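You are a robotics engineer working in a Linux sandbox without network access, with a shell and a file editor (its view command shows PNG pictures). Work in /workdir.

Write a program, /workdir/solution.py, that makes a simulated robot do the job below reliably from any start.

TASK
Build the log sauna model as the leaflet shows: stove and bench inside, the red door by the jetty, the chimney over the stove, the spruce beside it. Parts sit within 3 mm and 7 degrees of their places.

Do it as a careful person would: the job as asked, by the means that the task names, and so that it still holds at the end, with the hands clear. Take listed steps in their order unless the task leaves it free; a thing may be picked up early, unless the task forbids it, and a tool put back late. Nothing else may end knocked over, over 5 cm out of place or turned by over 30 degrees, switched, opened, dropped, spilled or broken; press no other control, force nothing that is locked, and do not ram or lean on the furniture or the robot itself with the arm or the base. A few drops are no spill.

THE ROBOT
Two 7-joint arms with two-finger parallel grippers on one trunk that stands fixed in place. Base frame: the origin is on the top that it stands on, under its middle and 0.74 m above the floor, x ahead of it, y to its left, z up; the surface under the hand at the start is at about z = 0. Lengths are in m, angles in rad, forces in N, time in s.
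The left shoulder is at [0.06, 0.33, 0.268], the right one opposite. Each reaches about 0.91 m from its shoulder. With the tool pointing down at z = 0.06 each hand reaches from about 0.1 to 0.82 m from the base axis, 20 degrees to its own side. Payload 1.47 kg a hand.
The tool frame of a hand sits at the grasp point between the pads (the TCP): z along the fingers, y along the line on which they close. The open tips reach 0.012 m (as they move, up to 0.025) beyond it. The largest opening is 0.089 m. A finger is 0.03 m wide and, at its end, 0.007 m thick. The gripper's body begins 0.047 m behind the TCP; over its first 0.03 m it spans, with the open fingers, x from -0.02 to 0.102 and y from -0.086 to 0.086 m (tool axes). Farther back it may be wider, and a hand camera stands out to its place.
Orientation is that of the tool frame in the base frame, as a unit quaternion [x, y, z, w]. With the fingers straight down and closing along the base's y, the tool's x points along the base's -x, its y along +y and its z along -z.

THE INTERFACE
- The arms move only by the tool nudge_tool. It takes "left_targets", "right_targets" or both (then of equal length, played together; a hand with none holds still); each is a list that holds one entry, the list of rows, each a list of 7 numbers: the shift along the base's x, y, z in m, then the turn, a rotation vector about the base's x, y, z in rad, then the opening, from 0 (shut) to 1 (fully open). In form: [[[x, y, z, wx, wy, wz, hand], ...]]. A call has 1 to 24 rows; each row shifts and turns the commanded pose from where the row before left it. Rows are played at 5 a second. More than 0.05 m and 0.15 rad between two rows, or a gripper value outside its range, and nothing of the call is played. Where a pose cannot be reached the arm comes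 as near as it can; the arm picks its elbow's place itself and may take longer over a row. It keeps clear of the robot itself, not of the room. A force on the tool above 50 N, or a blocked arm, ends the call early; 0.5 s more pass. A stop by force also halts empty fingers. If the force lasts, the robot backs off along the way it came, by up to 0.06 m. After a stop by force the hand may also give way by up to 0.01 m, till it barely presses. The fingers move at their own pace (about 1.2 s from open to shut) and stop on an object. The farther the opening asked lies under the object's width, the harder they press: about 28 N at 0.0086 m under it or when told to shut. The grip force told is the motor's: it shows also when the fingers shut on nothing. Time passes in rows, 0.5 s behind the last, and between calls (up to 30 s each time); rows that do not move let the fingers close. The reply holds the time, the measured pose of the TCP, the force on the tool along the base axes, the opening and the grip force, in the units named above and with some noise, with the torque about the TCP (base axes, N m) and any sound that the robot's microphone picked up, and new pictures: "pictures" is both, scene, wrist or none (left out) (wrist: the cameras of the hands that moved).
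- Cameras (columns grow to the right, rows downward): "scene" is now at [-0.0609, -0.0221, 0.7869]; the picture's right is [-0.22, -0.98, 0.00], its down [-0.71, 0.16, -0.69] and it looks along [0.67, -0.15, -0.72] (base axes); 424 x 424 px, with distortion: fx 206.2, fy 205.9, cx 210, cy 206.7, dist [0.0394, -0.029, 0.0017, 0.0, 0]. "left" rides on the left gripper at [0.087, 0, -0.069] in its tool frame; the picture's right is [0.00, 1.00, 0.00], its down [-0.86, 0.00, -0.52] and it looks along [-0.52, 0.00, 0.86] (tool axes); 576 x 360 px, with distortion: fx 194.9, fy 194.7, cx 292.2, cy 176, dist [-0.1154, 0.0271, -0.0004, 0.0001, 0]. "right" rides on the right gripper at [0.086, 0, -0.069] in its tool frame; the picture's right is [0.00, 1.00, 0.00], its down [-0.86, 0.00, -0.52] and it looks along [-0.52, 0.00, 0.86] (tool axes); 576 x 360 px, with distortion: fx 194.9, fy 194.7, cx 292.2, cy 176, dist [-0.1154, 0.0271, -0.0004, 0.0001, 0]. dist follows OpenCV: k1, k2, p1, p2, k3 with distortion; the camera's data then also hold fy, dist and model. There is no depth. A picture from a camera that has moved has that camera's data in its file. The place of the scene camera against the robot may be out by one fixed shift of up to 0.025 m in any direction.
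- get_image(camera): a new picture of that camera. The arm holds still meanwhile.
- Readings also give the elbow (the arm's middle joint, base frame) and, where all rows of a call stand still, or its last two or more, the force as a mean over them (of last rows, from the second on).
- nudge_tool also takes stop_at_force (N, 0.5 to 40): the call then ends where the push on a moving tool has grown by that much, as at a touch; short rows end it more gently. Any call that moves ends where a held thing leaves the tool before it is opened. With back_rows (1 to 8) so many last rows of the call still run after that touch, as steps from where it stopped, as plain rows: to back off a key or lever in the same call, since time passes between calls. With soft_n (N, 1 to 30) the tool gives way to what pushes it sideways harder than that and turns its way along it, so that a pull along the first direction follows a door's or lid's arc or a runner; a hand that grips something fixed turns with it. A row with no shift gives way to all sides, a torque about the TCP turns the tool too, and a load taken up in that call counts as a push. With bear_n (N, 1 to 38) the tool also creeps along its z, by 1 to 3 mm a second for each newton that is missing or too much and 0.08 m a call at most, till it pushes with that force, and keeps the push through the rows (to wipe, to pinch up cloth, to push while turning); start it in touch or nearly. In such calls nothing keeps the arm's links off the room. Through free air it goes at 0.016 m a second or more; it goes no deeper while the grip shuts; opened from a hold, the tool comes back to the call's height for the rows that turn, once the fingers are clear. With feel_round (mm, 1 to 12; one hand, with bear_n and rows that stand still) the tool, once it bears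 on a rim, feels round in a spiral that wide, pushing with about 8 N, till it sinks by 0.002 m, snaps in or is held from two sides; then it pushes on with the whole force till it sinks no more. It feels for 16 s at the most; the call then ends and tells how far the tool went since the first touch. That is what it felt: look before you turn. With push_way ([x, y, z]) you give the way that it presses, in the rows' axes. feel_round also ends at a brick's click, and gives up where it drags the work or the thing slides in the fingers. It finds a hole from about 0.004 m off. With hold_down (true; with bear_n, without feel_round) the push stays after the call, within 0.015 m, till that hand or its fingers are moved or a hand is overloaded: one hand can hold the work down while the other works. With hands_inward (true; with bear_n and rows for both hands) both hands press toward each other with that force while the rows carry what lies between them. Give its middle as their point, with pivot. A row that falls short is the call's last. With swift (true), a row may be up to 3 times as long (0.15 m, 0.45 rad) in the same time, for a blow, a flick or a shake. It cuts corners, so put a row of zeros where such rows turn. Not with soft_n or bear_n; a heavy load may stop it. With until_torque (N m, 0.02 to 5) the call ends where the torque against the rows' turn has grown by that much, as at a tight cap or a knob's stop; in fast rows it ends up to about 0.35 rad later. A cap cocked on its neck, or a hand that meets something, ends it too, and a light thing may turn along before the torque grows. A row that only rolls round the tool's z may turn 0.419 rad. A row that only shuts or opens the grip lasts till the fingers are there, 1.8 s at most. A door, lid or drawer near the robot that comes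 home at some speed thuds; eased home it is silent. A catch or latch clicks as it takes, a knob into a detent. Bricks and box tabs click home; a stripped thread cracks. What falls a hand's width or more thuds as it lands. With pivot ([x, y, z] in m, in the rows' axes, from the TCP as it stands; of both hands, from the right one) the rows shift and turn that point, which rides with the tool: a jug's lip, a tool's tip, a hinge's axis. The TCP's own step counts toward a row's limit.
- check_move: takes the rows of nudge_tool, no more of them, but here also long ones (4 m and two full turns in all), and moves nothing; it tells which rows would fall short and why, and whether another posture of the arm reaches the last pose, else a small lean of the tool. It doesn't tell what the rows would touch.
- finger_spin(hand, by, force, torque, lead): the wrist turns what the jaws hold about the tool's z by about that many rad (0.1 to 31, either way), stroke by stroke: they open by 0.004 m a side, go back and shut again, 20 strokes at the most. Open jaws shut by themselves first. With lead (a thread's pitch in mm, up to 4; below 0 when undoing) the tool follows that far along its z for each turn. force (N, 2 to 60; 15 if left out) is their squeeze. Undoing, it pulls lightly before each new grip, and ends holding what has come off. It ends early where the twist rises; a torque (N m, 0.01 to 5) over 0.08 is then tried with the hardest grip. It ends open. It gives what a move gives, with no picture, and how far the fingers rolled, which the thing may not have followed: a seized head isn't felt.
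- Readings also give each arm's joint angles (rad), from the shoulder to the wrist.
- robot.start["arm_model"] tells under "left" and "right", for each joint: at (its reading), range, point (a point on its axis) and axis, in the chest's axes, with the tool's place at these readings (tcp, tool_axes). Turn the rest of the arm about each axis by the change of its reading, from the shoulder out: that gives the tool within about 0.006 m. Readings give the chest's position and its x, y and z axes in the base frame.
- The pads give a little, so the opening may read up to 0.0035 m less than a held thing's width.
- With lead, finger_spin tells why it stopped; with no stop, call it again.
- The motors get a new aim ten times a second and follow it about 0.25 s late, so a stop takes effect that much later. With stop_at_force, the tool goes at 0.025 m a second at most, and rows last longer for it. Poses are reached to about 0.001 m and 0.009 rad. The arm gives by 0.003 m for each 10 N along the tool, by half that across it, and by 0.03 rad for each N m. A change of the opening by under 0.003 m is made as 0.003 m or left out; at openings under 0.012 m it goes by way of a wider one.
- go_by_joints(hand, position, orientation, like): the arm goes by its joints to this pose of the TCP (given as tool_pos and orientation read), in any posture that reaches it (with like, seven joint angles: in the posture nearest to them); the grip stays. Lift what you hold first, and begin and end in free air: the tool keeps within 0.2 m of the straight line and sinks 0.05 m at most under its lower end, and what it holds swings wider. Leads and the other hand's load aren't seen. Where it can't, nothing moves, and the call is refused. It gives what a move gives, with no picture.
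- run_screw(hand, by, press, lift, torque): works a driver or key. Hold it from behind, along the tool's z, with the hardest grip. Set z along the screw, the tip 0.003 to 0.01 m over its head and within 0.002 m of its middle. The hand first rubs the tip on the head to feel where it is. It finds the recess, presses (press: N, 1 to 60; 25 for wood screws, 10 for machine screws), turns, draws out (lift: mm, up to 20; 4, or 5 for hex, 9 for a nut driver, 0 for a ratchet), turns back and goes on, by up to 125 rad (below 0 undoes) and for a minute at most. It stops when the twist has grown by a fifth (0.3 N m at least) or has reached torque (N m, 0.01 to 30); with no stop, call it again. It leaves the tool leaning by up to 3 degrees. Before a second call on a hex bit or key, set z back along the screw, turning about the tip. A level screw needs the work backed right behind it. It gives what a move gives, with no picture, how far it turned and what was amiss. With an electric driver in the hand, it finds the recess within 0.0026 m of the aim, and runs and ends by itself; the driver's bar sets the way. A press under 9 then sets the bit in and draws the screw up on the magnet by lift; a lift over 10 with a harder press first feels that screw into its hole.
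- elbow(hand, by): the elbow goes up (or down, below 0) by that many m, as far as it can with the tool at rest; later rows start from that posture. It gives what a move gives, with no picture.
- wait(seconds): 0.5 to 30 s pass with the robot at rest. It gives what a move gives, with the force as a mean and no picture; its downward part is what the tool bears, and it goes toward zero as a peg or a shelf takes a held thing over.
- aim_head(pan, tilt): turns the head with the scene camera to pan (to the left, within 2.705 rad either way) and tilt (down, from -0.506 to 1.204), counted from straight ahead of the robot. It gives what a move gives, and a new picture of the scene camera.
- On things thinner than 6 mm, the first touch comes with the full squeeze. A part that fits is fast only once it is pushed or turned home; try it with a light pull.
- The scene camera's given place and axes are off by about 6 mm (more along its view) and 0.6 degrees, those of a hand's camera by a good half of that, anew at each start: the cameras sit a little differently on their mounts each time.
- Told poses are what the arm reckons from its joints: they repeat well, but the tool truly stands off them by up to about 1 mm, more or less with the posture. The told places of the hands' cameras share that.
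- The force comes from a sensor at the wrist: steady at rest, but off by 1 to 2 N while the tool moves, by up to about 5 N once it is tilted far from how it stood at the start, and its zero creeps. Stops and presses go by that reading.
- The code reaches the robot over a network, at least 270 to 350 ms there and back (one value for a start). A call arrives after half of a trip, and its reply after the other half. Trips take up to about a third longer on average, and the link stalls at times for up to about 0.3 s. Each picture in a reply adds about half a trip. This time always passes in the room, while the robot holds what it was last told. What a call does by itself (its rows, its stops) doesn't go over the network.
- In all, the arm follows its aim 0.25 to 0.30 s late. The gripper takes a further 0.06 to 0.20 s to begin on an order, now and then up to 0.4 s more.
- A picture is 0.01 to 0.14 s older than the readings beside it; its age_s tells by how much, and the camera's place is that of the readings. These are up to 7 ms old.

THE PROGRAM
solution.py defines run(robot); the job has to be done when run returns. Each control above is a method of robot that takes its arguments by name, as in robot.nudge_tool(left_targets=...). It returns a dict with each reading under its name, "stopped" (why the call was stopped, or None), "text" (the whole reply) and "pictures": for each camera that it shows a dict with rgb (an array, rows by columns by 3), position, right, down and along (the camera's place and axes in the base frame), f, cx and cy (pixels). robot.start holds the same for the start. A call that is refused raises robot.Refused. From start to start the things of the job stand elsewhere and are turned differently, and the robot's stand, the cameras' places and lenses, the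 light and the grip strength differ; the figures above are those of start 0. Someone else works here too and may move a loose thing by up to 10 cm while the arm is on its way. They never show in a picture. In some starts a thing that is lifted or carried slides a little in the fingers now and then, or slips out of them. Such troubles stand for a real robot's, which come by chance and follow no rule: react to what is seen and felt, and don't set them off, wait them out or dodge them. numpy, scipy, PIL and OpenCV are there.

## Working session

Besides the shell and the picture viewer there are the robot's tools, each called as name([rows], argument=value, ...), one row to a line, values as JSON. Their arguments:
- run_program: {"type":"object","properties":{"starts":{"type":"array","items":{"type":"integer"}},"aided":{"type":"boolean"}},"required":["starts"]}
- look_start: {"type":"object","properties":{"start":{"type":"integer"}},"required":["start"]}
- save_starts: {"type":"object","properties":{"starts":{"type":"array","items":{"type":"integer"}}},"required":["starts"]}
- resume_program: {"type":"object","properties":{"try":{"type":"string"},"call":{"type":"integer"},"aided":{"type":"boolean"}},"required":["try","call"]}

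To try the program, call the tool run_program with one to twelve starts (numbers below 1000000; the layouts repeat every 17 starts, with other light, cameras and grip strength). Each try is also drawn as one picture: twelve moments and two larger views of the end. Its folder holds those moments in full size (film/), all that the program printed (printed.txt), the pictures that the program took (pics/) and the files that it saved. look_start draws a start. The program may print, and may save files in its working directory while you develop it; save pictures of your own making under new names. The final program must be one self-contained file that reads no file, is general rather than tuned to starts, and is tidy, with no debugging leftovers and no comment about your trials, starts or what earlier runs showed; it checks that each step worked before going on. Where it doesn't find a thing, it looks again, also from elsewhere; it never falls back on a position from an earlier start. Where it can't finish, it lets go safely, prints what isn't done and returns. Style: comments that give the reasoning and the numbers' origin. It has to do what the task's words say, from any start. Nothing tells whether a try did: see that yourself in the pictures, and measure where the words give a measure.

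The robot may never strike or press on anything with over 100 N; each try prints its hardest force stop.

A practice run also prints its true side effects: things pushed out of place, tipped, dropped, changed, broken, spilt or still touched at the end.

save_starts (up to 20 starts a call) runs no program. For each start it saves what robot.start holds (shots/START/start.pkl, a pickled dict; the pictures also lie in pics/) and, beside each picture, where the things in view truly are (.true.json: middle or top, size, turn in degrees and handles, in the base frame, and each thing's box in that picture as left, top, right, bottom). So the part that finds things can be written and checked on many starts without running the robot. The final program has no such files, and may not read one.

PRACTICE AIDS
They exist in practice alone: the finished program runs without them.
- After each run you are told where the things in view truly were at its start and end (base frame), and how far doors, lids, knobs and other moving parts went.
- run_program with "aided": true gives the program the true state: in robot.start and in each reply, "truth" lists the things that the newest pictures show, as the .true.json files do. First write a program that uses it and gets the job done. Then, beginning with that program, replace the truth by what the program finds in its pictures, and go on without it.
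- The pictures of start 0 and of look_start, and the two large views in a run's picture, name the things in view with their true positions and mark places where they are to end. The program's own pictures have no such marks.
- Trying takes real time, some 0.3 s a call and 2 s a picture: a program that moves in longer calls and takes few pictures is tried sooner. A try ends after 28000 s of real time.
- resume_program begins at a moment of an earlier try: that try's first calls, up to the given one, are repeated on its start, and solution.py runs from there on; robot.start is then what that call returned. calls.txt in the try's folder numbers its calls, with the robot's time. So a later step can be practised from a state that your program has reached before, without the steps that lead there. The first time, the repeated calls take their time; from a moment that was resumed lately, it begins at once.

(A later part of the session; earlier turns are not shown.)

```bash
cd /workdir; cat src/80_job.py
```

```text
# ---------------------------------------------------------------------------
# Building
# ---------------------------------------------------------------------------

SOCKETED = (STOVE, BENCH, SPRUCE, CHIMNEY)      # on a socket's rim these stop 8 mm high
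SURE_EDGES = 0.55       # true poses have about 0.9 of their edges borne out in close pictures
MOST_MOVES = 16         # for one step, with all that may go wrong in it
MOST_SEARCHES = 4       # of the whole table, for a part that stays lost


def squared_up(place, grip):
    """A part's pose in the tool once the jaws have shut: they centre it and turn it to lie flat on them."""
    turned = turn_onto(place[:3, :3] @ grip.tool[:3, 1], Y) @ place[:3, :3]
    pinched = apply(place, grip.tool[:3, 3]) * [1, 0, 1]
    return pose(pinched - turned @ grip.tool[:3, 3], turned)


def present_grip(arm):
    return Grips(tool=inverse(arm.load.pose)[None], width=np.array([arm.load.width]))


def see_foot(spruce, view):
    """Turn a held spruce about its trunk so that its foot matches the picture; the round crown tells nothing of that."""
    angles, crown = np.arange(-44, 45, 2) * DEG, Thing(SPRUCE_CROWN, spruce.pose, held=True)
    feet = [Thing(SPRUCE_FOOT, spruce.pose @ pose(rotation=turn(z=angle)), held=True) for angle in angles]
    agreed = np.array([refine({foot: doubt(0.3, 0.3, 0.1, 0.1)}, [view], [crown], reaches=(1.5, 1.5))[foot] for foot in feet])
    # A square looks alike each quarter turn, so the peak's middle is found on a circle of four times the angle.
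    weights = np.maximum(agreed - 0.8 * agreed.max(), 0)
    peak = weights @ np.exp(4j * angles)
    print("   foot", round(agreed.max(), 2), round(np.median(agreed), 2), round(abs(peak) / (weights.sum() + 1e-9), 2), round(np.angle(peak) / 4 / DEG, 1))  # DEBUG
    if agreed.max() > max(0.55, np.median(agreed) + 0.2) and abs(peak) > 0.9 * weights.sum():
        spruce.pose = spruce.pose @ pose(rotation=turn(z=np.angle(peak) / 4))


def see_load(arm, view):
    """Find how the part sits in the fingers by now. Between flat pads it can only slide along them,
    which it does the way that is or was downward, and turn about the line of closing."""
    part, doubts = arm.load, np.array([0.7 * MM, 0.3 * MM, 0.7 * MM, 0.5 * DEG, 0.7 * DEG, 0.5 * DEG])
    before, down = part.pose, unit(-arm.pose[2, :3] * [1, 0, 1])
    ways = [down] + [part.down] * bool(down @ part.down < 0.95)
    slides = MM * np.vstack([0 * X, 2.5 * X, -2.5 * X] + [np.outer((-2.5, 2.5, 5, 7.5, 10), way) for way in ways])
    # A fit that differs from the last one has to be clearly better.
    agreed = best_fit(part, shifted(before, slides), doubts, [view], handicaps=0.04 * slides.any(1) + 3 * length(slides))
    if agreed < max(0.6, 0.75 * part.kind.sharpness):
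        angles, shifts = (grid.ravel() for grid in np.meshgrid(np.array([0, -3, 3, -6, 6, -10, 10, -15, 15]) * DEG, (0, -2, 2)))
        pinch = pose((fingertip(arm.opening) - 8 * MM) * Z)
        starts = pinch @ pose(np.outer(shifts * MM, X), turn(y=angles)) @ inverse(pinch) @ part.pose
        agreed = best_fit(part, starts, doubts * 1.5, [view], handicaps=0.05 * (shifts != 0) + 0.08 * (angles != 0))
    part.down = down
    if part.kind is SPRUCE:
        see_foot(part, view)
        agreed = best_fit(part, [part.pose], doubts, [view])
    print("   load", round(agreed, 2), (twist_between(before, part.pose) * 1000).round(1), round(arm.opening * 1000, 1))  # DEBUG
    if agreed < SURE_EDGES * part.kind.sharpness:
        part.astray = True
        raise Trouble(f"the {part.kind.name} sits in the fingers in no way that can be made out")


class Builder(Workshop):
    way_back = None         # while the leaflet stands aside: the poses that lead back to its place
    lost = 0                # searches in a row that have not found the part that comes next

    def hover(self, arm, tool):
        """Go to a pose over this one, with the hand and its load 20 mm above all that stands near."""
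        room = self.relief().headroom(apply(tool, arm.outline()), 8)
        self.go(arm, shifted(tool, max(HOVER, 0.02 - room) * UP))

    def reach_for(self, arm, part, tool):
        """Hover over a loose part with the tool (in the part's frame), and see that it is still there."""
        arm.open_to(FULL_OPENING)
        self.hover(arm, part.pose @ tool)
        view, before = arm.look(), part.pose
        # What has twice been made out from three sides counts for more than one poor picture.
        if not self.confirm(part, [view]) and part.examined < 2:
            self.examine(part, [view])
            raise Trouble(f"the {part.kind.name} did not show where it had been seen")
        if gap(before, part.pose)[1] > 0.5:
            raise Trouble(f"seen closely, the {part.kind.name} lies the other way round")

    def shut_on(self, arm, grip):
        """Shut the jaws and tell whether they hold what they should. The pads give by up to 3.5 mm."""
        arm.open_to(0)
        return -4 * MM < arm.opening - grip.width < 2 * MM

    def hold(self, arm, part, place, grip):
        """Note that the arm now holds the part, which was in that pose."""
        part.pose, part.held = squared_up(inverse(arm.pose) @ place, grip), True
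        part.width, part.down, part.astray, arm.load = grip.width, unit(-arm.pose[2, :3] * [1, 0, 1]), False, part

    def take(self, move):
        arm, part, grip, kind = move.arm, move.part, move.grip, move.part.kind
        part.pose = part.pose @ move.frame
        self.reach_for(arm, part, grip.tool)
        (cost,), (play,) = room_for_hand(kind, grip[None], part.pose, self.relief(part))
        if part.kind is not kind or np.isinf(cost):
            raise Trouble(f"seen closely, the {kind.name} needs another plan")
        arm.open_to(grip.width + 2 * play)
        if arm.approach(part.pose @ grip.tool, (0.03, 0.015)) > 2 * MM or not self.shut_on(arm, grip):
            arm.open_to(grip.width + 2 * play)
            arm.rise(HOVER)
            self.examine(part)
            raise Trouble(f"the fingers did not get hold of the {kind.name}")
        self.loose.remove(part)
        self.hold(arm, part, part.pose, grip)
        arm.rise(HOVER)
        see_load(arm, arm.look())

    def drag(self, move):
        """Press on a part with the shut fingers, whose pads hold better than the table does, and slide it."""
        arm, part, tool, way = move.arm, move.part, move.drag.tool, move.drag.way
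        self.reach_for(arm, part, tool)
        arm.open_to(0)
        start = part.pose @ tool
        short = arm.approach(start, (0.03, 0.012), beyond=4 * MM)
        if abs(short) < 3 * MM:
            tools = np.array([start, *way[1:] @ tool])
            # 2.5 mm deeper than the first touch makes about 5 N.
            tools[:, 2, 3] = arm.pose[2, 3] - 2.5 * MM
            arm.slide(*tools, step=5 * MM, touch=15)
            part.pose = shifted(arm.pose @ inverse(tool), (2.5 * MM - short) * UP)
        arm.rise(HOVER)
        self.examine(part)

    def hand_over(self, giver, handover):
        part, taker, grip = giver.load, handover.arm, handover.grip
        self.go(giver, handover.place @ inverse(part.pose))
        see_load(giver, giver.look())
        if room_between_hands(present_grip(giver)[0], grip) < 2 * MM:
            raise Trouble(f"the {part.kind.name} has slid too far in the fingers to be handed over")
        offered = Thing(part.kind, giver.pose @ part.pose)
        hand = Thing(Kind("hand", hand_shape(giver.opening)), giver.pose)
        taker.open_to(grip.width + 2 * HANDOVER_PLAY)
        taker.travel(offered.pose @ grip.tool @ pose(-0.1 * Z), Relief(self.things + [offered, hand], floor=-0.02))
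        try:
            taker.slide(offered.pose @ grip.tool @ pose(-0.05 * Z), step=0.01, touch=4)
            # The two arms reckon their places a millimetre or two apart, so the taker looks for itself.
            agreed = refine({offered: doubt(2, 2, 0.5, 0.5)}, [taker.look()], [hand])[offered]
            print("   offered", round(agreed, 2), (twist_between(giver.pose @ part.pose, offered.pose) * 1000).round(1))  # DEBUG
            tool = offered.pose @ grip.tool
            if (agreed < SURE_EDGES * part.kind.sharpness or taker.approach(tool, (0.03, 0.015), -tool[:3, 2]) > 2 * MM
                    or not self.shut_on(taker, grip)):
                raise Trouble(f"the {taker.side} hand did not get hold of the {part.kind.name}")
            giver.load = None
            self.hold(taker, part, offered.pose, grip)
        finally:
            leaver, stayer = (giver, taker) if taker.load else (taker, giver)
            if leaver.asked_opening == 0:
                leaver.open_to(leaver.opening + 2 * HANDOVER_PLAY)
            leaver.slide(leaver.pose @ pose(-0.05 * Z), leaver.pose @ pose(-0.11 * Z), step=0.01)
            leaver.park(Relief(self.things + [Thing(Kind("hand", hand_shape(stayer.opening)), stayer.pose), offered],
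                               floor=-0.02))

    def slide_leaflet(self, way):
        """Take the leaflet by its left edge and slide it over the table through these poses."""
        arm, way = self.left, np.array([self.leaflet.pose, *way])
        cost, tool, posture = leaflet_grip(way, self.relief(self.leaflet), arm)
        if np.isinf(cost):
            raise Trouble("the leaflet cannot be got hold of")
        arm.open_to(0.05)
        self.go(arm, way[0] @ tool @ LEAFLET_OFF, posture)
        try:
            if not arm.slide(way[0] @ tool, step=0.01, touch=4):
                arm.open_to(0)
                arm.slide(*way[1:] @ tool, step=0.01, touch=15)
                x, y, _ = (arm.pose @ inverse(tool))[:3, 3]
                self.leaflet.pose = pose([x, y, 0], way[-1, :3, :3])
        finally:
            arm.open_to(0.05)
            arm.slide(arm.pose @ LEAFLET_OFF, step=0.01)
        self.find_leaflet()

    def set_leaflet_aside(self):
        self.find_leaflet()
        way = way_aside(self.leaflet, self.relief(self.leaflet), self.left)
        if way is None:
            raise Trouble("seen closely, the leaflet cannot be set aside")
        self.way_back = way[-2::-1]
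        self.slide_leaflet(way[1:])

    def put_leaflet_back(self):
        self.find_leaflet()
        self.slide_leaflet(self.way_back)
        distance, angle = gap(self.leaflet.pose, self.way_back[-1])
        print("   leaflet back", round(distance * 1000), round(angle / DEG, 1))  # DEBUG
        if distance < 0.02 and angle < 5 * DEG:
            self.way_back = None

    def see_plinth(self, views):
        """Fit the plinth to close pictures; if it has been moved, look for it."""
        plinth = Thing(PLINTH, self.plinth.pose)
        others = self.fixtures + self.built + self.loose + [arm.load for arm in self.arms if arm.load]
        starts = shifted(plinth.pose, np.array([(0, 0, 0)] + [(*p, 0) for p in circle(3 * MM, 8)]))
        agreed = best_fit(plinth, starts, doubt(1.5, 0.001, 0.01, 0.5), views, others, handicaps=[0] + [0.03] * 8)
        if agreed < 0.7:
            pushed = Thing(PLINTH, plinth.pose)
            refine({pushed: doubt(5, 0.001, 0.01, 2)}, views, others, reaches=(10, 8, 6, 4, 3))
            agreed = best_fit(plinth, [plinth.pose, pushed.pose], doubt(1.5, 0.001, 0.01, 0.5), views, others, [0, 0.05])
        print("   plinth", round(agreed, 2), (twist_between(self.plinth.pose, plinth.pose) * 1000).round(1))  # DEBUG
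        if agreed < SURE_EDGES:
            self.find_plinth()
            raise Trouble("the plinth was not where it had been seen")
        self.move_plinth(plinth.pose)

    def put(self, arm, place, final):
        """Lower the load into its seat on the plinth (final), or onto a spot from which it will be taken again."""
        part, seat = arm.load, inverse(self.plinth.pose) @ place
        self.hover(arm, place @ inverse(part.pose))
        # Chamfers lead a part in from about 1.4 mm off. If it stops on a rim, the next tries go round the aim.
        # The spruce's foot also jams if it is turned by over 2 degrees.
        aims, shorts = [(0, 0, 0)] + [(x, y, 0) for x, y in circle(1.3 * MM, 4)], []
        aims += [(0, 0, yaw * DEG) for yaw in (4, -4, 8, -8) if part.kind is SPRUCE]
        for x, y, yaw in aims if final else aims[:1]:
            view = arm.look()
            see_load(arm, view)
            if final:
                self.see_plinth([view])
                place = self.plinth.pose @ seat
            relief, tool = self.relief(), twisted(place, [x, y, 0, 0, 0, yaw]) @ inverse(part.pose)
            (cost,), (play,) = room_for_hand(part.kind, present_grip(arm), place, relief, LAST_PLAYS)
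            if np.isinf(cost + posture_costs(arm.chain, tool[None], relief)[0]):
                raise Trouble(f"there is no room for the hand as it holds the {part.kind.name} now")
            short = arm.approach(tool, (0.035, 0.02, 0.016), beyond=(1.5 if final else 6) * MM)
            print("   short", round(short * 1000, 1), (twist_between(tool, arm.pose) * 1000).round(1), arm.force)  # DEBUG
            if final and part.kind in SOCKETED and 4 * MM < short < 13 * MM:
                # The arm gives only 0.15 mm sideways for each newton: a chamfer needs more than a touch to lead it.
                short = arm.approach(tool, (), beyond=1.5 * MM, touch=12)
                print("   pushed", round(short * 1000, 1), (twist_between(tool, arm.pose) * 1000).round(1), arm.force)  # DEBUG
            if short < -4.5 * MM:
                x, y, _ = apply(place, part.shape.middle) / MM
                self.unseen.append(obstacle(box(x - 40, x + 40, y - 40, y + 40, 0, 25, "white")))
                arm.rise(HOVER)
                raise Trouble(f"there is nothing under the {part.kind.name} where it was to be set down")
            # A log that rides on a chamfer stops 2 mm high or more, and not twice at one height.
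            sure = short < 1.8 * MM or part.kind in SOCKETED or not final or np.isclose(shorts, short, atol=0.4 * MM).any()
            if sure and short < 4 * MM:
                return self.let_go(arm, play)
            shorts.append(short)
            arm.rise(HOVER - short if short < 0.03 else 0.015)
        part.astray = not final
        raise Trouble(f"the {part.kind.name} does not go down into its place")

    def let_go(self, arm, play):
        """Leave the load where it is, and see that it has stayed there."""
        part, arm.load = arm.load, None
        part.pose, part.held, part.examined = arm.pose @ part.pose, False, 0
        self.loose.append(part)
        arm.open_to(part.width + 2 * play)
        arm.rise(HOVER)
        arm.open_to(FULL_OPENING)
        view = arm.look()
        before = part.pose  # DEBUG
        agreed = best_fit(part, [part.pose, *self.seats_near(part)], doubt(1.5, 0.5, 1, 2), [view], self.things)
        print("   let go", round(agreed, 2), (twist_between(before, part.pose) * 1000).round(1))  # DEBUG
        part.support = agreed
        if agreed < 0.7 * part.kind.sharpness:
            self.examine(part, [view])

    def unload(self, arm, goal=None):
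        """Go on with a part that a trouble has left in the hand: to the goal if that can be, else to a free spot."""
        part, relief = arm.load, self.relief()
        if arm.empty:
            arm.load = None
            self.find_near(part.kind, arm.pose[:3, 3] * [1, 1, 0])
            self.take_stock()
            return self.inspect()
        places = resting_poses(part.kind, relief, [arm])
        costs = REGRIP_COST + 3 * (places[:, 2, 2] < 0.9)
        if goal is not None and not part.astray:
            places = np.concatenate([places, goal @ part.kind.symmetries])
            costs = np.r_[costs, np.zeros(len(part.kind.symmetries))]
        totals = costs + access_costs(part.kind, present_grip(arm), places, relief, [arm]).ravel()
        if np.isfinite(totals.min()) and not part.astray:
            return self.put(arm, places[totals.argmin()], costs[totals.argmin()] == 0)
        # With no telling how it hangs, it is lowered till it touches.
        spot = apply(places[0], part.shape.middle)
        self.go(arm, hand_pose([*spot[:2], 0.05 + part.shape.radius], 0))
        arm.approach(hand_pose([*spot[:2], 0.02], 0), ())
        self.let_go(arm, 0.015)

    def seated(self, part, step):
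        """Whether the part is in that step's place, well within the task's 3 mm and 7 degrees."""
        kind, seat = STEPS[step]
        middle = pose(kind.shape.middle)
        distances, angles = gap(part.pose @ kind.symmetries @ middle, self.plinth.pose @ seat @ middle)
        return part.kind is kind and ((distances < 2.5 * MM) & (angles < 4 * DEG)).any()

    def steps_left(self):
        """The steps still to do, after counting as built the loose parts that are seen in their places."""
        for step, part in itertools.product(self.steps_open(), self.loose):
            if step in self.steps_open() and self.seated(part, step):
                part.step, part.seat = step, inverse(self.plinth.pose) @ part.pose
                self.loose.remove(part)
                self.built.append(part)
        return self.steps_open()

    def inspect(self):
        """See that the parts put in last are still in their places; those that are not count as loose."""
        views = []
        for _ in range(2):
            views.append(self.look_at(self.plinth.middle + 0.05 * UP, 0.14, views))
        self.see_plinth(views)
        # Parts further down are locked in by these, or hidden under the roof.
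        under_roof = max((part.step for part in self.built if part.kind is ROOF), default=0)
        for part in [part for part in self.built[-3:] if part.step >= under_roof]:
            agreed = best_fit(part, [part.pose], doubt(1.5, 0.5, 1, 2), views, self.things)
            print("   inspect", part.kind.name, round(agreed, 2), (twist_between(self.plinth.pose @ part.seat, part.pose) * 1000).round(1))  # DEBUG
            if agreed < SURE_EDGES * part.kind.sharpness or not self.seated(part, part.step):
                self.built.remove(part)
                self.loose.append(part)
                self.examine(part)

    def helped_by_leaflet(self, planner, cost):
        """Whether the planner does much better than this cost with the leaflet set aside."""
        if cost < LEAFLET_COST + 4 or not self.leaflet or self.way_back is not None:
            return False
        way = way_aside(self.leaflet, self.relief(self.leaflet), self.left)
        if way is None:
            return False
        self.leaflet.pose = way[-1]
        cost_aside = planner().cost
        self.leaflet.pose = way[0]
        return cost_aside + LEAFLET_COST < cost

    def advance(self, step):
        """Make the next move toward that step's end."""
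        kind, seat = STEPS[step]
        for arm in self.arms:
            if arm.load:
                return self.unload(arm, self.plinth.pose @ seat if self.troubles % 2 and arm.load.kind is kind else None)
        if not self.surveyed:
            self.survey()
        if not self.stock_taken:
            self.take_stock()
        parts = [part for part in self.loose if part.kind is kind]
        if not parts:
            self.lost += 1
            self.stock_taken, self.surveyed = False, self.lost != 2
            raise Trouble(f"no {kind.name} is to be seen")
        self.lost = 0
        # One that has come to lie on the plinth is in the way, and goes first.
        parts = [part for part in parts if part.lies_on(self.plinth)] or parts
        whim = 0.5 * max(self.troubles - 1, 0)
        for planner in (lambda: plan(parts, self.plinth.pose @ seat, self.relief, self.arms, whim),
                        lambda: plan_drag(parts[0], self.relief(parts[0]), self.arms)):
            move = planner()
            if self.helped_by_leaflet(planner, move.cost):
                return self.set_leaflet_aside()
            if np.isfinite(move.cost):
                return self.carry_out(move)
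        self.examine(parts[0])
        raise Trouble(f"the hands cannot get at the {kind.name}")

    def carry_out(self, move):
        arms = [move.arm] + ([move.handover.arm] if move.handover else [])
        if not all(arm.calibrated for arm in arms):
            return self.calibrate(min(arms, key=lambda arm: arm.calibrated))
        if move.drag:
            return self.drag(move)
        self.take(move)
        if move.handover:
            self.hand_over(move.arm, move.handover)
        self.put(arms[-1], move.place, move.final)

    def build(self):
        """Take the steps in their order, and tell which are left undone."""
        moves, troubles, inspected = [0] * (len(STEPS) + 1), [0] * (len(STEPS) + 1), False
        while self.steps_left() or not inspected:
            step = min(self.steps_left(), default=len(STEPS))
            if moves[step] == MOST_MOVES or self.lost == MOST_SEARCHES:
                break
            moves[step] += 1
            self.troubles, inspected = troubles[step], False
            try:
                if step < len(STEPS):
                    self.advance(step)
                elif self.way_back is not None:
                    self.put_leaflet_back()
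                else:
                    self.inspect()
                    inspected = True
            except Exception as trouble:    # a sum that fails on odd pictures is met like any other trouble
                print(f"Trying again, since {trouble}.")
                troubles[step] += 1
                # So much trouble means that things are not where they are thought to be.
                self.surveyed &= troubles[step] % 5 > 0
        return self.steps_left()

    def withdraw(self):
        """Set down whatever is still held, put the leaflet back and take the hands clear."""
        for self.troubles in range(5):
            try:
                for arm in self.arms:
                    if arm.load:
                        self.unload(arm)
                if self.way_back is not None and self.troubles < 2:
                    self.put_leaflet_back()
                for arm in self.arms:
                    arm.park(self.relief())
                return
            except Exception as trouble:
                print(f"Trying again, since {trouble}.")


def run(robot):
    builder = Builder(robot)
    undone = builder.build()
    builder.withdraw()
    print("Not in place: " + ", ".join(KIT[step].name for step in undone) if undone else "The sauna is built.")
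```

```bash
cd /workdir; cat src/60_arm.py
```

```text
# ---------------------------------------------------------------------------
# Moving an arm
# ---------------------------------------------------------------------------

TRAVEL_HEIGHT = 0.085   # above the tallest loose part, wherever someone may have put it

# For either arm: the hand high up and far out to its own side, and the shoulder's bulge away from the leaflet.
PARKED = np.array([[0.0, -0.05, -1.0, 1.77, 0.0, 1.44, 0.0]])

# With a load, go_by_joints refuses ways on which the arm's agility falls under about 0.023. Such a way is
# bowed: its middle lies farther out or farther in, where the shoulder is not straight.
LEAST_AGILITY = 0.027
BOWS = np.outer((0, 1, -1), [0, 0.35, 0, -0.6, 0, 0, 0])


class Arm:
    def __init__(self, robot, side):
        self.robot, self.side = robot, side
        self.chain = Chain(robot.start, side)
        self.camera = Camera(robot.start["pictures"][side])
        self.offset = np.zeros(6)       # from the told tool pose to the one that the last picture implies
        self.asked_opening = FULL_OPENING
        self.load = None                # the Thing in the fingers; its pose is then in the tool's frame
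        self.parked = self.calibrated = False
        self.read(robot.start)

    def read(self, reply):
        self.told = pose(reply[self.side + "_tool_pos"],
                         Rotation.from_quat(reply[self.side + "_orientation"]).as_matrix())
        self.joints = np.array(reply[self.side + "_joint angles"])
        self.opening = reply[self.side + "_opening"]
        self.force = np.array(reply[self.side + "_force"])

    @property
    def pose(self):
        return twisted(self.told, self.offset)

    @property
    def reluctance(self):
        """The cost of waking this arm: the other one has to be parked for it."""
        return 1.5 * self.parked + 1.5 * (not self.calibrated)

    @property
    def empty(self):
        """Whether fingers that are told to shut have met each other. No part is thinner than 8 mm."""
        return self.opening < 3 * MM

    def call(self, control, **arguments):
        try:
            reply = getattr(self.robot, control)(**arguments)
        except self.robot.Refused as refusal:
            raise Refusal(f"the robot refused a move: {refusal}") from refusal
        self.read(reply)
        if "blocked" in (reply["stopped"] or ""):
            self.chain.refused = np.vstack([self.chain.refused, self.joints])
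            self.chain.margin += 5 * MM * ("near the" not in reply["stopped"])
            raise Trouble(reply["stopped"])
        if self.load and self.empty:
            raise Trouble(f"the {self.load.kind.name} has slipped out of the fingers")
        return reply

    def play(self, twists, **options):
        rows = [[*map(float, twist), min(1.0, self.asked_opening / FULL_OPENING)] for twist in twists]
        return self.call("nudge_tool", **{self.side + "_targets": [rows]}, **options)

    def slide(self, *goals, step=0.025, touch=None):
        """Go in straight lines. With touch (N) stop where the tool meets something, and tell if it did."""
        rows = []
        for twist in twist_between(np.array([self.pose, *goals[:-1]]), np.array(goals)):
            count = int(max(length(twist[:3]) / step, length(twist[3:]) / 0.1)) + 1
            rows += [twist / count] * count
        # A last row at rest lets the arm catch up with its aim before it is read.
        rows.append(np.zeros(6))
        for first in range(0, len(rows), 24):
            stopped = self.play(rows[first:first + 24], **({"stop_at_force": touch} if touch else {}))["stopped"]
            if stopped and not touch:
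                raise Trouble(stopped)
            if stopped:
                return True
        return False

    def rise(self, height):
        self.slide(shifted(self.pose, height * UP), step=0.01)

    def approach(self, goal, stops, way=UP, beyond=0.0, touch=4):
        """Come to the goal (or so far beyond it) from that way, till a touch. The course is set right at each
        of the stops, since the arm misses by up to a millimetre. Tell how far short of the goal the tool ends."""
        for distance in (*stops, -beyond):
            # A stop takes effect 0.25 s late, and each mm more presses with 2 N: so the last stretch goes slowly.
            if self.slide(shifted(goal, distance * way), step=(5 if distance > 0 else 2.5) * MM, touch=touch):
                break
        return (self.pose - goal)[:3, 3] @ way

    def open_to(self, opening):
        opening = float(np.clip(opening, 0, FULL_OPENING))
        if opening != self.asked_opening:
            self.asked_opening = opening
            self.play([np.zeros(6)])

    def open_for_looking(self):
        if not self.load:
            self.open_to(FULL_OPENING)

    def look(self):
        picture = self.play([np.zeros(6)], pictures="wrist")["pictures"][self.side]
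        view = View(self.camera, picture, self.opening)
        self.offset = twist_between(self.told, view.tool)
        return view

    def outline(self):
        """Points on the hand and on what it holds, in the tool's frame."""
        points = np.vstack(hand_points(self.opening))
        return np.vstack([points, apply(self.load.pose, self.load.shape.skin(8 * MM))]) if self.load else points

    def end_above(self, tool, posture, level, relief):
        """The pose and posture in which a way begins or ends over this pose, at that level or above (None: there is
        none). It is drawn in till the elbow is well bent, since go_by_joints goes astray at the end of the reach."""
        chain, inward = self.chain, unit((self.chain.shoulder - tool[:3, 3]) * [1, 1, 0])
        ends = shifted(tool, max(level - tool[2, 3], 0) * UP + np.outer(np.arange(5) * 0.015, inward))
        postures = chain.solve(ends, np.tile(posture, (len(ends), 1)))[0]
        good = (gap(chain.forward(postures)[0], ends)[0] < 2 * MM) & (np.abs(postures - posture).max(1) < 1.2)
        good &= (postures[:, 3] > 0.92) & (np.minimum(postures - chain.low, chain.high - postures).min(1) > -0.28)
        room = relief.headroom(apply(np.linspace(tool, ends[good.argmax()], 6), self.outline()), 5)
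        if good.any() and room.min() > min(room[0], 0.015) - MM:
            return ends[good.argmax()], postures[good.argmax()]

    def ways_to(self, goal, relief, like=None):
        """Clear ways by the joints, lowest first, each as the poses at its two ends and its postures.
        All round 20 mm are kept, since the robot's own path differs a little."""
        (planned,), (reached,) = self.chain.solve(goal[None], like)
        start_room, goal_room = relief.arm_headroom(self.chain, np.array([self.joints, planned]))
        for level in np.arange(TRAVEL_HEIGHT + 0.025, 0.45, 0.025) if reached and goal_room > -5 * MM else ():
            start, end = self.end_above(self.pose, self.joints, level, relief), self.end_above(goal, planned, level, relief)
            for bow in BOWS if start and end else ():
                way = np.linspace(start[1], end[1], 40) + np.outer(np.sin(np.linspace(0, np.pi, 40)), bow)
                hand = apply(self.chain.forward(way)[0], self.outline())
                if (relief.arm_headroom(self.chain, way).min() > min(start_room, 0) - 5 * MM and way[:, 3].min() > 0.85
                        and relief.headroom(hand, 20).min() > 20 * MM and hand[..., 2].min() > TRAVEL_HEIGHT):
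                    yield (start[0], end[0]), way
                if not self.load or self.chain.agility(way).min() > LEAST_AGILITY:
                    break

    def way_to(self, goal, relief, like, choice):
        """The best clear way, or the next best by so many places."""
        good, poor = [], []
        for ends, way in self.ways_to(goal, relief, like):
            (poor if self.load and self.chain.agility(way).min() < LEAST_AGILITY else good).append((ends, way))
            if len(good) > choice:
                break
        if not good + poor:
            raise Trouble("there is no clear way for the arm")
        return (good + poor)[choice % len(good + poor)]

    def legs(self, way):
        """Postures that cut a way into legs on which the tool and the joints go nearly evenly. Where the direct
        way swings wide or tilts a load to and fro, go_by_joints would pick a way of its own."""
        tools, first = self.chain.forward(way)[0], 0
        while first < len(way) - 1:
            for last in range(len(way) - 1, first, -1):
                leg, count = slice(first, last + 1), last - first + 1
                even = twisted(tools[first], np.linspace(0, twist_between(tools[first], tools[last]), count))
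                distances, angles = gap(even, tools[leg])
                if (distances.max() < 0.09 and (angles.max() < 0.08 or not self.load)
                        and np.abs(np.linspace(way[first], way[last], count) - way[leg]).max() < 0.06):
                    break
            yield way[last], tools[last]
            first = last

    def follow(self, way, rows_too):
        """Go along a way leg by leg, and tell whether the robot has kept to it."""
        # Near the trunk a rise by rows may have fallen short of the way's start.
        catch_up = [(way[0], self.chain.forward(way[:1])[0][0])]
        for joints, tool in catch_up * int(gap(self.pose, catch_up[0][1])[0] > 0.015) + list(self.legs(way)):
            try:
                stopped = self.call("go_by_joints", hand=self.side, position=tool[:3, 3].tolist(), like=joints.tolist(),
                                    orientation=Rotation.from_matrix(tool[:3, :3]).as_quat().tolist())["stopped"]
            except Refusal:
                print("   refused leg", self.joints.round(2), joints.round(2))  # DEBUG
                # Rows get through where the robot finds no way by the joints, but they let the elbow drift.
                if not rows_too:
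                    return False
                stopped = self.slide(tool, step=0.04)
            if stopped:
                raise Trouble(stopped)
            if np.abs(self.joints - joints).max() > 0.6 or gap(self.pose, tool)[0] > 0.015:
                print("   strayed", self.joints.round(2), joints.round(2))  # DEBUG
                return False
        return True

    def travel(self, goal, relief, like=None):
        """Rise, go by the joints and come down. If the robot refuses a way or strays from it, take another."""
        for attempt in range(4):
            (above_start, above_goal), way = self.way_to(goal, relief, like, attempt)
            self.parked = False
            if (above_start != self.pose).any():
                self.slide(above_start)
            if self.follow(way, rows_too=attempt > 1):
                break
        else:
            self.chain.refused = np.vstack([self.chain.refused, way[-1]])
            raise Trouble("the robot does not take the arm where it should go")
        if (above_goal != goal).any() and self.slide(goal, step=0.01, touch=8):
            raise Trouble("the hand met something on its way down")

    def park(self, relief):
        if not self.parked:
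            self.travel(self.chain.forward(PARKED)[0][0], relief, PARKED)
            self.parked = True
```

```bash
cd /workdir; cat dev/tail.py | head -70; grep -l "left the fingers\|slipped\|out of the" runs/02*/log.txt runs/019*/log.txt; grep -n "Trying again" runs/02[0145]*/log.txt runs/019*/log.txt | sed 's/.*Trying again, since//' | sort | uniq -c | sort -rn | head -40
```

```text
# ---- dev tail ----
import pickle, time, traceback, sys
np.set_printoptions(precision=3, suppress=True, linewidth=170)
def show(t): return f"{t.kind.name} {np.round(t.middle*1000).astype(int).tolist()} yaw {np.arctan2(t.pose[1,0],t.pose[0,0])/DEG:.0f} tilt {np.arccos(np.clip(t.pose[2,2],-1,1))/DEG:.0f} s{t.support:.2f}"
DEV = SimpleNamespace(calls=0, t0=time.time(), job=None, looks=0, reply=None, out=open('log.txt', 'w', buffering=1))
_print = print
def print(*a):
    _print(f"[{DEV.calls} {time.time()-DEV.t0:.0f}s]", *a, file=DEV.out)
    if not str(a[0]).startswith(' '): _print(*a)
    if str(a[0]).startswith('Trying') and not isinstance(sys.exc_info()[1], Trouble): _print('BUG', traceback.format_exc()[-600:]); _print('BUG', traceback.format_exc(), file=DEV.out)
def _wrap(cls, name, before=None, after=None):
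    old = getattr(cls, name)
    def new(self, *a, **k):
        if before: before(self, *a, **k)
        r = old(self, *a, **k)
        if after: after(self, r, *a, **k)
        return r
    setattr(cls, name, new)
def _state(j):
    f = lambda t: dict(vars(t), kind=t.kind.name, corners=t.shape.corners if t.kind.name in ('table', 'obstacle') else None)
    return dict(plinth=j.plinth and f(j.plinth), **{n: [f(t) for t in getattr(j, n)] for n in ('fixtures', 'loose', 'built', 'unseen')},
                flags={k: v for k, v in vars(j).items() if isinstance(v, (int, bool, np.ndarray))},
                arms=[dict({k: v for k, v in vars(a).items() if k not in ('robot', 'chain', 'camera', 'load')}, load=a.load and f(a.load), correction=a.camera.correction, white=a.camera.white) for a in j.arms])
class _Over(BaseException): pass
_read = Arm.read
def _readw(arm, r):
    _read(arm, r)
    if DEV.job and r is not arm.robot.start:
        DEV.calls += 1; DEV.reply = r
        print(f"      . {arm.side[0]} {sys._getframe(2).f_code.co_name}/{sys._getframe(3).f_code.co_name} t{r['clock']:.0f}", (arm.told[:3, 3] * 1000).round(1), f"o{arm.opening*1000:.1f}", arm.force, (r['stopped'] or '')[:110].replace('the force on the tool changed by as much as was asked; the commanded pose now lies on the ', 'TOUCH'), [l for l in r['text'].splitlines() if 'sound' in l or 'heard' in l] or '')
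        if time.time() - DEV.t0 > LIMIT: raise _Over
Arm.read = _readw
def _looked(arm, view):
    r = DEV.reply; DEV.looks += 1
    pickle.dump(dict(call=DEV.calls, side=arm.side, pic=r['pictures'][arm.side], opening=arm.opening, truth=r.get('truth'), state=_state(DEV.job), by=sys._getframe(2).f_code.co_name), open(f'look{DEV.calls:04d}.pkl', 'wb'))
_wrap(Arm, 'look', after=_looked)
def _checkpoint(j, step):
    pickle.dump(_state(j), open(f'state{DEV.calls:04d}.pkl', 'wb')); print(' == step', step, KIT[step].name, j.troubles)
_wrap(Builder, 'advance', before=_checkpoint)
_wrap(Builder, 'survey', after=lambda j, r: [print('    ', show(t), round(t.redness or 0, 2)) for t in j.things])
_wrap(Builder, 'note', after=lambda j, r, part, views: j.surveyed and print('   note', sys._getframe(2).f_code.co_name, show(part)))
_wrap(Builder, 'examine', before=lambda j, part, *a: print('   examine', show(part)))
_wrap(Builder, 'find_near', before=lambda j, kind, point, *a: print('   find_near', kind.name, (point * 1000).round()))
_wrap(Builder, 'sweep', before=lambda j: print('   sweep; missing', len(j.missing()), [k.name for k in j.missing()][:3]))
_wrap(Builder, 'calibrate', before=lambda j, a: setattr(DEV, 'cal', a.calibrated), after=lambda j, r, a: DEV.cal or print('   calibrated', a.side, twist_between(np.eye(4), a.camera.correction) * 1000, show(j.plinth)))
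def _conf(j, part, views): DEV.before = part.pose
_wrap(Builder, 'confirm', before=_conf, after=lambda j, r, part, views: print('   confirm', r, show(part), (twist_between(DEV.before, part.pose) * 1000).round(1), round(part.redness or 0, 2)))
_sl = lambda T: round(np.arccos(np.clip(-T[2, 2], -1, 1)) / DEG)
_wrap(Builder, 'take', before=lambda j, m: print('   take', m.arm.side, show(m.part), f'cost {m.cost:.1f} final {m.final} handover {bool(m.handover)} slant', [_sl(m.part.pose @ m.frame @ m.grip.tool), _sl(m.place @ (m.handover or m).grip.tool)], 'grip', (m.grip.tool[:3, 3] * 1000).round(), 'w', round(m.grip.width * 1000)))
_wrap(Builder, 'drag', before=lambda j, m: print('   drag', m.arm.side, show(m.part), _sl(m.part.pose @ m.drag.tool), 'to', show(Thing(m.part.kind, m.drag.way[-1]))))
_wrap(Builder, 'unload', before=lambda j, a, *r: print('   unload', a.side, a.load.kind.name, a.empty, a.load.astray))
_wrap(Builder, 'find_leaflet', after=lambda j, r: print('   leaflet', show(j.leaflet)))
_wrap(Builder, 'slide_leaflet', before=lambda j, w: print('   slide_leaflet to', show(Thing(LEAFLET, w[-1]))))
_wrap(Arm, 'way_to', after=lambda a, r, *x: print('      way', a.side[0], a.joints.round(2), r[1][-1].round(2)))
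def _restore(j, d):
    kinds = {k.name: k for k in globals().values() if isinstance(k, Kind)}
    def f(x):
        k = kinds.get(x['kind']) or Kind(x['kind'], Shape([Solid(x['corners'] / MM, 'white')]), [], [-Z])
        t = Thing(k, x['pose']); vars(t).update({a: b for a, b in x.items() if a not in ('kind', 'corners')}); return t
    j.plinth = d['plinth'] and f(d['plinth']); vars(j).update(d['flags'])
    for n in ('fixtures', 'loose', 'built', 'unseen'): setattr(j, n, [f(x) for x in d[n]])
    j.leaflet = next((t for t in j.fixtures if t.kind is LEAFLET), None)
    for a, x in zip(j.arms, d['arms']):
        vars(a).update({k: v for k, v in x.items() if k not in ('load', 'correction', 'white')})
        a.load = x['load'] and f(x['load']); a.camera.correction, a.camera.white = x['correction'], x['white']
LIMIT, _run, _Builder = 4800, run, Builder
def run(robot):
    import os, resource
runs/020_start35/log.txt
runs/020_start39/log.txt
runs/021_start37/log.txt
runs/021_start38/log.txt
runs/021_start41/log.txt
runs/024_start49/log.txt
runs/025_start50/log.txt
runs/025_start66/log.txt
runs/019_start22/log.txt
runs/019_start33/log.txt
     39  the robot refused a move: it found no way there; nothing moved.
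     16  the hands cannot get at the bench.
      7  the long log did not show where it had been seen.
      7  the fingers did not get hold of the short log.
      6  there is no clear way for the arm.
      6  the stove did not show where it had been seen.
      5  the short log has slipped out of the fingers.
      5  the long log does not go down into its place.
      5  stopped in row 16 (left hand): the arm was blocked (arm near the other arm); the commanded pose is now the measured one.
      4  no stove is to be seen.
      4  no spruce is to be seen.
      4  no short log is to be seen.
      3  there is no room for the hand as it holds the spruce now.
      3  the spruce does not go down into its place.
      3  the short log did not show where it had been seen.
      3  the roof has slipped out of the fingers.
      2  the spruce sits in the fingers in no way that can be made out.
      2  the spruce has slipped out of the fingers.
      2  the door log has slipped out of the fingers.
      2  the chimney has slipped out of the fingers.
      1  there is no room for the hand as it holds the stove now.
      1  there is no room for the hand as it holds the short log now.
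      1  the stove sits in the fingers in no way that can be made out.
      1  the stove has slipped out of the fingers.
      1  the spruce did not show where it had been seen.
      1  the roof did not show where it had been seen.
      1  the robot does not take the arm where it should go.
      1  the plinth was not where it had been seen.
      1  the gable has slipped out of the fingers.
      1  the fingers did not get hold of the stove.
      1  the door log did not show where it had been seen.
      1  the chimney does not go down into its place.
      1  the bench did not show where it had been seen.
      1  stopped in row 23 (left hand): the arm was blocked (arm near the other arm); the commanded pose is now the measured one.
      1  stopped (right hand): the arm was blocked (hand on something outside); the commanded pose is now the measured one.
      1  stopped (right hand): the arm was blocked (forearm on something outside); the commanded pose is now the measured one.
```

```bash
cd /workdir; for f in runs/019*/log.txt runs/02[0145]*/log.txt; do grep -n "slipped out" $f | cut -d: -f1 | while read n; do echo "== $f"; sed -n "$((n-4)),$((n-1))p" $f | grep -v " way " | cut -c1-170 | sed 's/; the commanded.*//' | tail -3; sed -n "$n,\$p" $f | grep -m1 "slipped out" | cut -c1-100;  sed -n "$n,\$p" $f | head -120 | grep -m1 " note " | cut -c1-120; done; done
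```

```text
== runs/019_start22/log.txt
[886 3660s]    load 0.88 0.88 [-0.1  0.2 -0.2  0.1 -1.7  0.6] [-0.1  0.2 -0.3  0.2 -2.   0.6] 12.0
[887 3665s]       . r play/slide t2233 [ 466.8 -520.1  210.4] o12.0 [-0.2 -1.4 -0.8]  
[888 3670s]       . r play/slide t2235 [ 550.6 -253.4  211.9] o0.0 [-0.3 -1.5  0.4] stopped in row 10 (right hand): the held thing left the tool
[888 3670s] Trying again, since the roof has slipped out of the fingers.
[897 3704s]    note find_near roof [551, -333, 38] yaw 61 tilt 0 s0.46
== runs/019_start33/log.txt
[769 3246s]       . r play/slide t1897 [ 390.4 -870.    75.4] o25.8 [ 0.4 -1.3  0. ]  
[770 3248s]       . r play/open_to t1899 [ 390.5 -870.    75.9] o12.2 [ 0.2 -1.1  0.9]  
[771 3251s]       . r play/slide t1900 [ 390.1 -870.5  121.2] o0.0 [ 0.3 -1.6 -0.2] stopped in row 6 (right hand): the held thing left the tool
[771 3251s] Trying again, since the roof has slipped out of the fingers.
[778 3284s]    note find_near roof [387, -872, 34] yaw 158 tilt 4 s0.54
== runs/019_start33/log.txt
[940 3903s]       . r play/look t2303 [ 570.5 -222.9   99.7] o28.9 [ 0.8 -1.  -0.2]  
[940 3903s]    load 0.45 0.36 [-0.1 -0.   0.1 -1.7 -2.5 -0.6] [  -1.3   -0.    -0.8   -1.3 -110.1   -0.9] 28.9
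[941 3908s]       . r play/slide t2306 [ 570.2 -223.4  210.1] o0.0 [ 0.8 -1.1  0.1] stopped in row 6 (right hand): the held thing left the tool
[941 3908s] Trying again, since the spruce has slipped out of the fingers.
== runs/020_start35/log.txt
[249 862s]    load 0.87 [-0.2  0.1 -0.3  0.8 -4.5 -1.2] 13.9
[250 866s]       . r play/slide t591 [ 692.8 -736.9  134.8] o13.9 [ 0.  -0.7 -0.2]  
[251 870s]       . r travel/go t593 [ 683.8 -606.6  136.1] o0.0 [0.8 1.1 0.9] stopped (right hand): the held thing left the tool
[251 870s] Trying again, since the short log has slipped out of the fingers.
[258 889s]    note find_near short log [706, -581, 6] yaw 15 tilt 90 s0.71
== runs/020_start39/log.txt
[354 1217s]       . l play/look t876 [ 562.9 -298.5   92.3] o14.1 [ 0.9 -0.7  0. ]  
[354 1217s]    load 0.98 [-0.3 -0.1  0.2 -1.4  0.8  1. ] 14.1
[355 1220s]       . l play/slide t878 [ 563.3 -298.5  129.6] o0.0 [ 0.9 -0.4  0. ] stopped in row 5 (left hand): the held thing left the tool
[355 1220s] Trying again, since the short log has slipped out of the fingers.
[365 1250s]    note find_near short log [521, -299, 16] yaw 94 tilt 90 s0.59
== runs/021_start37/log.txt
[450 1244s]    load 0.9 [-0.1 -0.1 -0.2  2.6  0.3 -0.3] 12.0
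[451 1247s]       . r play/slide t993 [ 432.6 -612.6  210.3] o12.0 [ 0.1  1.2 -0.9]  
[452 1251s]       . r travel/go t996 [ 542.3 -277.4  210.6] o0.0 [-0.2  5.9  0.7] stopped (right hand): the held thing left the tool
[452 1251s] Trying again, since the roof has slipped out of the fingers.
[459 1277s]    note find_near roof [540, -336, 45] yaw -69 tilt 5 s0.49
== runs/021_start38/log.txt
[343 1004s]    load 0.97 [ 0.  -0.2  0.3 -0.7 -0.7 -1.3] 14.1
[344 1006s]       . r play/slide t835 [ 652.5 -645.5  134.9] o14.1 [-0.9 -0.2 -0.8]  
[345 1010s]       . r travel/go t838 [ 612.5 -499.   140.7] o0.0 [-0.6  1.2  0. ] stopped (right hand): the held thing left the tool
[345 1010s] Trying again, since the short log has slipped out of the fingers.
[352 1029s]    note find_near short log [655, -581, 14] yaw 46 tilt 5 s0.65
== runs/021_start38/log.txt
[604 1612s]    load 0.98 [-0.2 -0.2 -0.  -1.1 -2.2 -1.7] 19.8
[605 1614s]       . r play/slide t1364 [ 404.1 -261.   185.5] o19.8 [-0.9  0.2 -0.4]  
[606 1617s]       . r travel/go t1366 [ 456.3 -310.7  202.8] o0.0 [-0.3  0.2 -0.3] stopped (right hand): the held thing left the tool
[606 1617s] Trying again, since the chimney has slipped out of the fingers.
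[617 1642s]    note find_near chimney [564, -258, 18] yaw -179 tilt 89 s0.46
== runs/021_start38/log.txt
[644 1706s]       . r play/slide t1469 [ 542.6 -260.2   42.5] o34.6 [-1.4  0.5 -0.7]  
[645 1708s]       . r play/open_to t1470 [ 542.6 -260.2   42.5] o19.8 [-1.4  0.5 -0.3]  
[646 1710s]       . r play/slide t1472 [ 542.5 -259.7   86.9] o0.0 [-1.4  0.3 -0.3] stopped in row 6 (right hand): the held thing left the tool
[646 1710s] Trying again, since the chimney has slipped out of the fingers.
[654 1730s]    note find_near chimney [562, -265, 18] yaw -169 tilt 88 s0.48
== runs/021_start41/log.txt
[133 505s]       . l play/open_to t325 [486.3 363.3  41.4] o16.6 [-0.2  0.   0.2]  
[134 508s]       . l play/slide t327 [486.  363.5  86.4] o15.8 [-0.1  0.   0.2]  
[135 509s]       . l play/look t328 [485.9 363.5  86.2] o0.0 [-0.1 -0.1  0.2] stopped in row 1 (left hand): the held thing left the tool
[135 509s] Trying again, since the door log has slipped out of the fingers.
[146 534s]    note find_near door log [484, 373, 18] yaw 91 tilt 1 s0.60
== runs/021_start41/log.txt
[494 1307s]    load 0.73 [  -2.1    0.     1.6 -112.2   -9.6 -424.3] 28.1
[495 1310s]       . l play/slide t1037 [387.3 489.5 210. ] o28.1 [-0.1  0.8  0. ]  
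[496 1312s]       . l travel/go t1039 [446.9 263.  210.6] o0.0 [ 0.   1.  -0.2] stopped (left hand): the held thing left the tool
[496 1312s] Trying again, since the spruce has slipped out of the fingers.
[506 1337s]    note find_near spruce [597, 353, 21] yaw -106 tilt 103 s0.57
== runs/024_start49/log.txt
[426 1132s]    load 0.98 [ 0.1 -0.1 -0.1 -1.1 -0.5  2.2] 16.6
[427 1134s]       . r play/slide t929 [ 494.9 -214.8  135.1] o16.6 [-0.3 -0.1 -0.5]  
[428 1137s]       . r follow/travel t930 [ 518.7 -430.6  138.9] o0.0 [-1.8 -7.5 -0.4] stopped (right hand): the held thing left the tool
[428 1137s] Trying again, since the door log has slipped out of the fingers.
[435 1161s]    note find_near door log [547, -318, 25] yaw 85 tilt 90 s0.68
== runs/025_start50/log.txt
[129 603s]       . r follow/travel t402 [ 617.9 -531.7  143. ] o22.1 [ 0.3 -0.1  0.4]  
[130 606s]       . r follow/travel t404 [ 538.4 -467.3  154.4] o22.1 [-1.  -0.2  0.1]  
[131 609s]       . r follow/travel t407 [ 513.3 -442.3  206.6] o0.0 [-2.   0.1 -0.2] stopped (right hand): the held thing left the tool
[131 609s] Trying again, since the stove has slipped out of the fingers.
[174 767s]    note find_missing bench [615, -772, 43] yaw 67 tilt 0 s0.28
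== runs/025_start66/log.txt
[356 1051s]       . r play/look t800 [ 515.3 -676.3   81.4] o13.9 [ 0.   0.1 -0.3]  
[356 1051s]    load 0.95 [-0.2  0.1  0.   1.3  2.7  3.9] 13.9
[357 1054s]       . r play/slide t802 [ 515.  -676.5  135.3] o0.0 [ 0.   0.1 -0.3] stopped in row 4 (right hand): the held thing left the tool
[357 1054s] Trying again, since the short log has slipped out of the fingers.
[364 1075s]    note find_near short log [535, -678, 15] yaw 93 tilt 90 s0.70
== runs/025_start66/log.txt
[422 1246s]       . r follow/travel t938 [ 405.3 -626.6  320.2] o31.6 [-0.4 -0.2  0. ]  
[423 1249s]       . r follow/travel t940 [ 308.8 -718.2  330.3] o31.6 [ 0.  -0.1 -0.1]  
[424 1252s]       . l follow/travel t942 [456.2  29.5 197.1] o0.0 [-0.5  0.3 -0.5] stopped (left hand): the held thing left the tool
[424 1252s] Trying again, since the short log has slipped out of the fingers.
[431 1269s]    note find_near short log [454, 67, 6] yaw 63 tilt 90 s0.75
== runs/025_start66/log.txt
[532 1536s]       . r play/look t1167 [ 469.  -675.8  100.7] o13.9 [ 0.  -0.3 -0.4]  
[532 1536s]    load 1.0 [ 0.1  0.   0.1  2.7  3.  -1.1] 13.9
[533 1539s]       . r play/slide t1168 [ 469.2 -675.5  160.9] o0.0 [ 0.2 -0.2  0. ] stopped in row 4 (right hand): the held thing left the tool
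[533 1539s] Trying again, since the gable has slipped out of the fingers.
[540 1563s]    note find_near gable [472, -677, 30] yaw 88 tilt 0 s0.80
```

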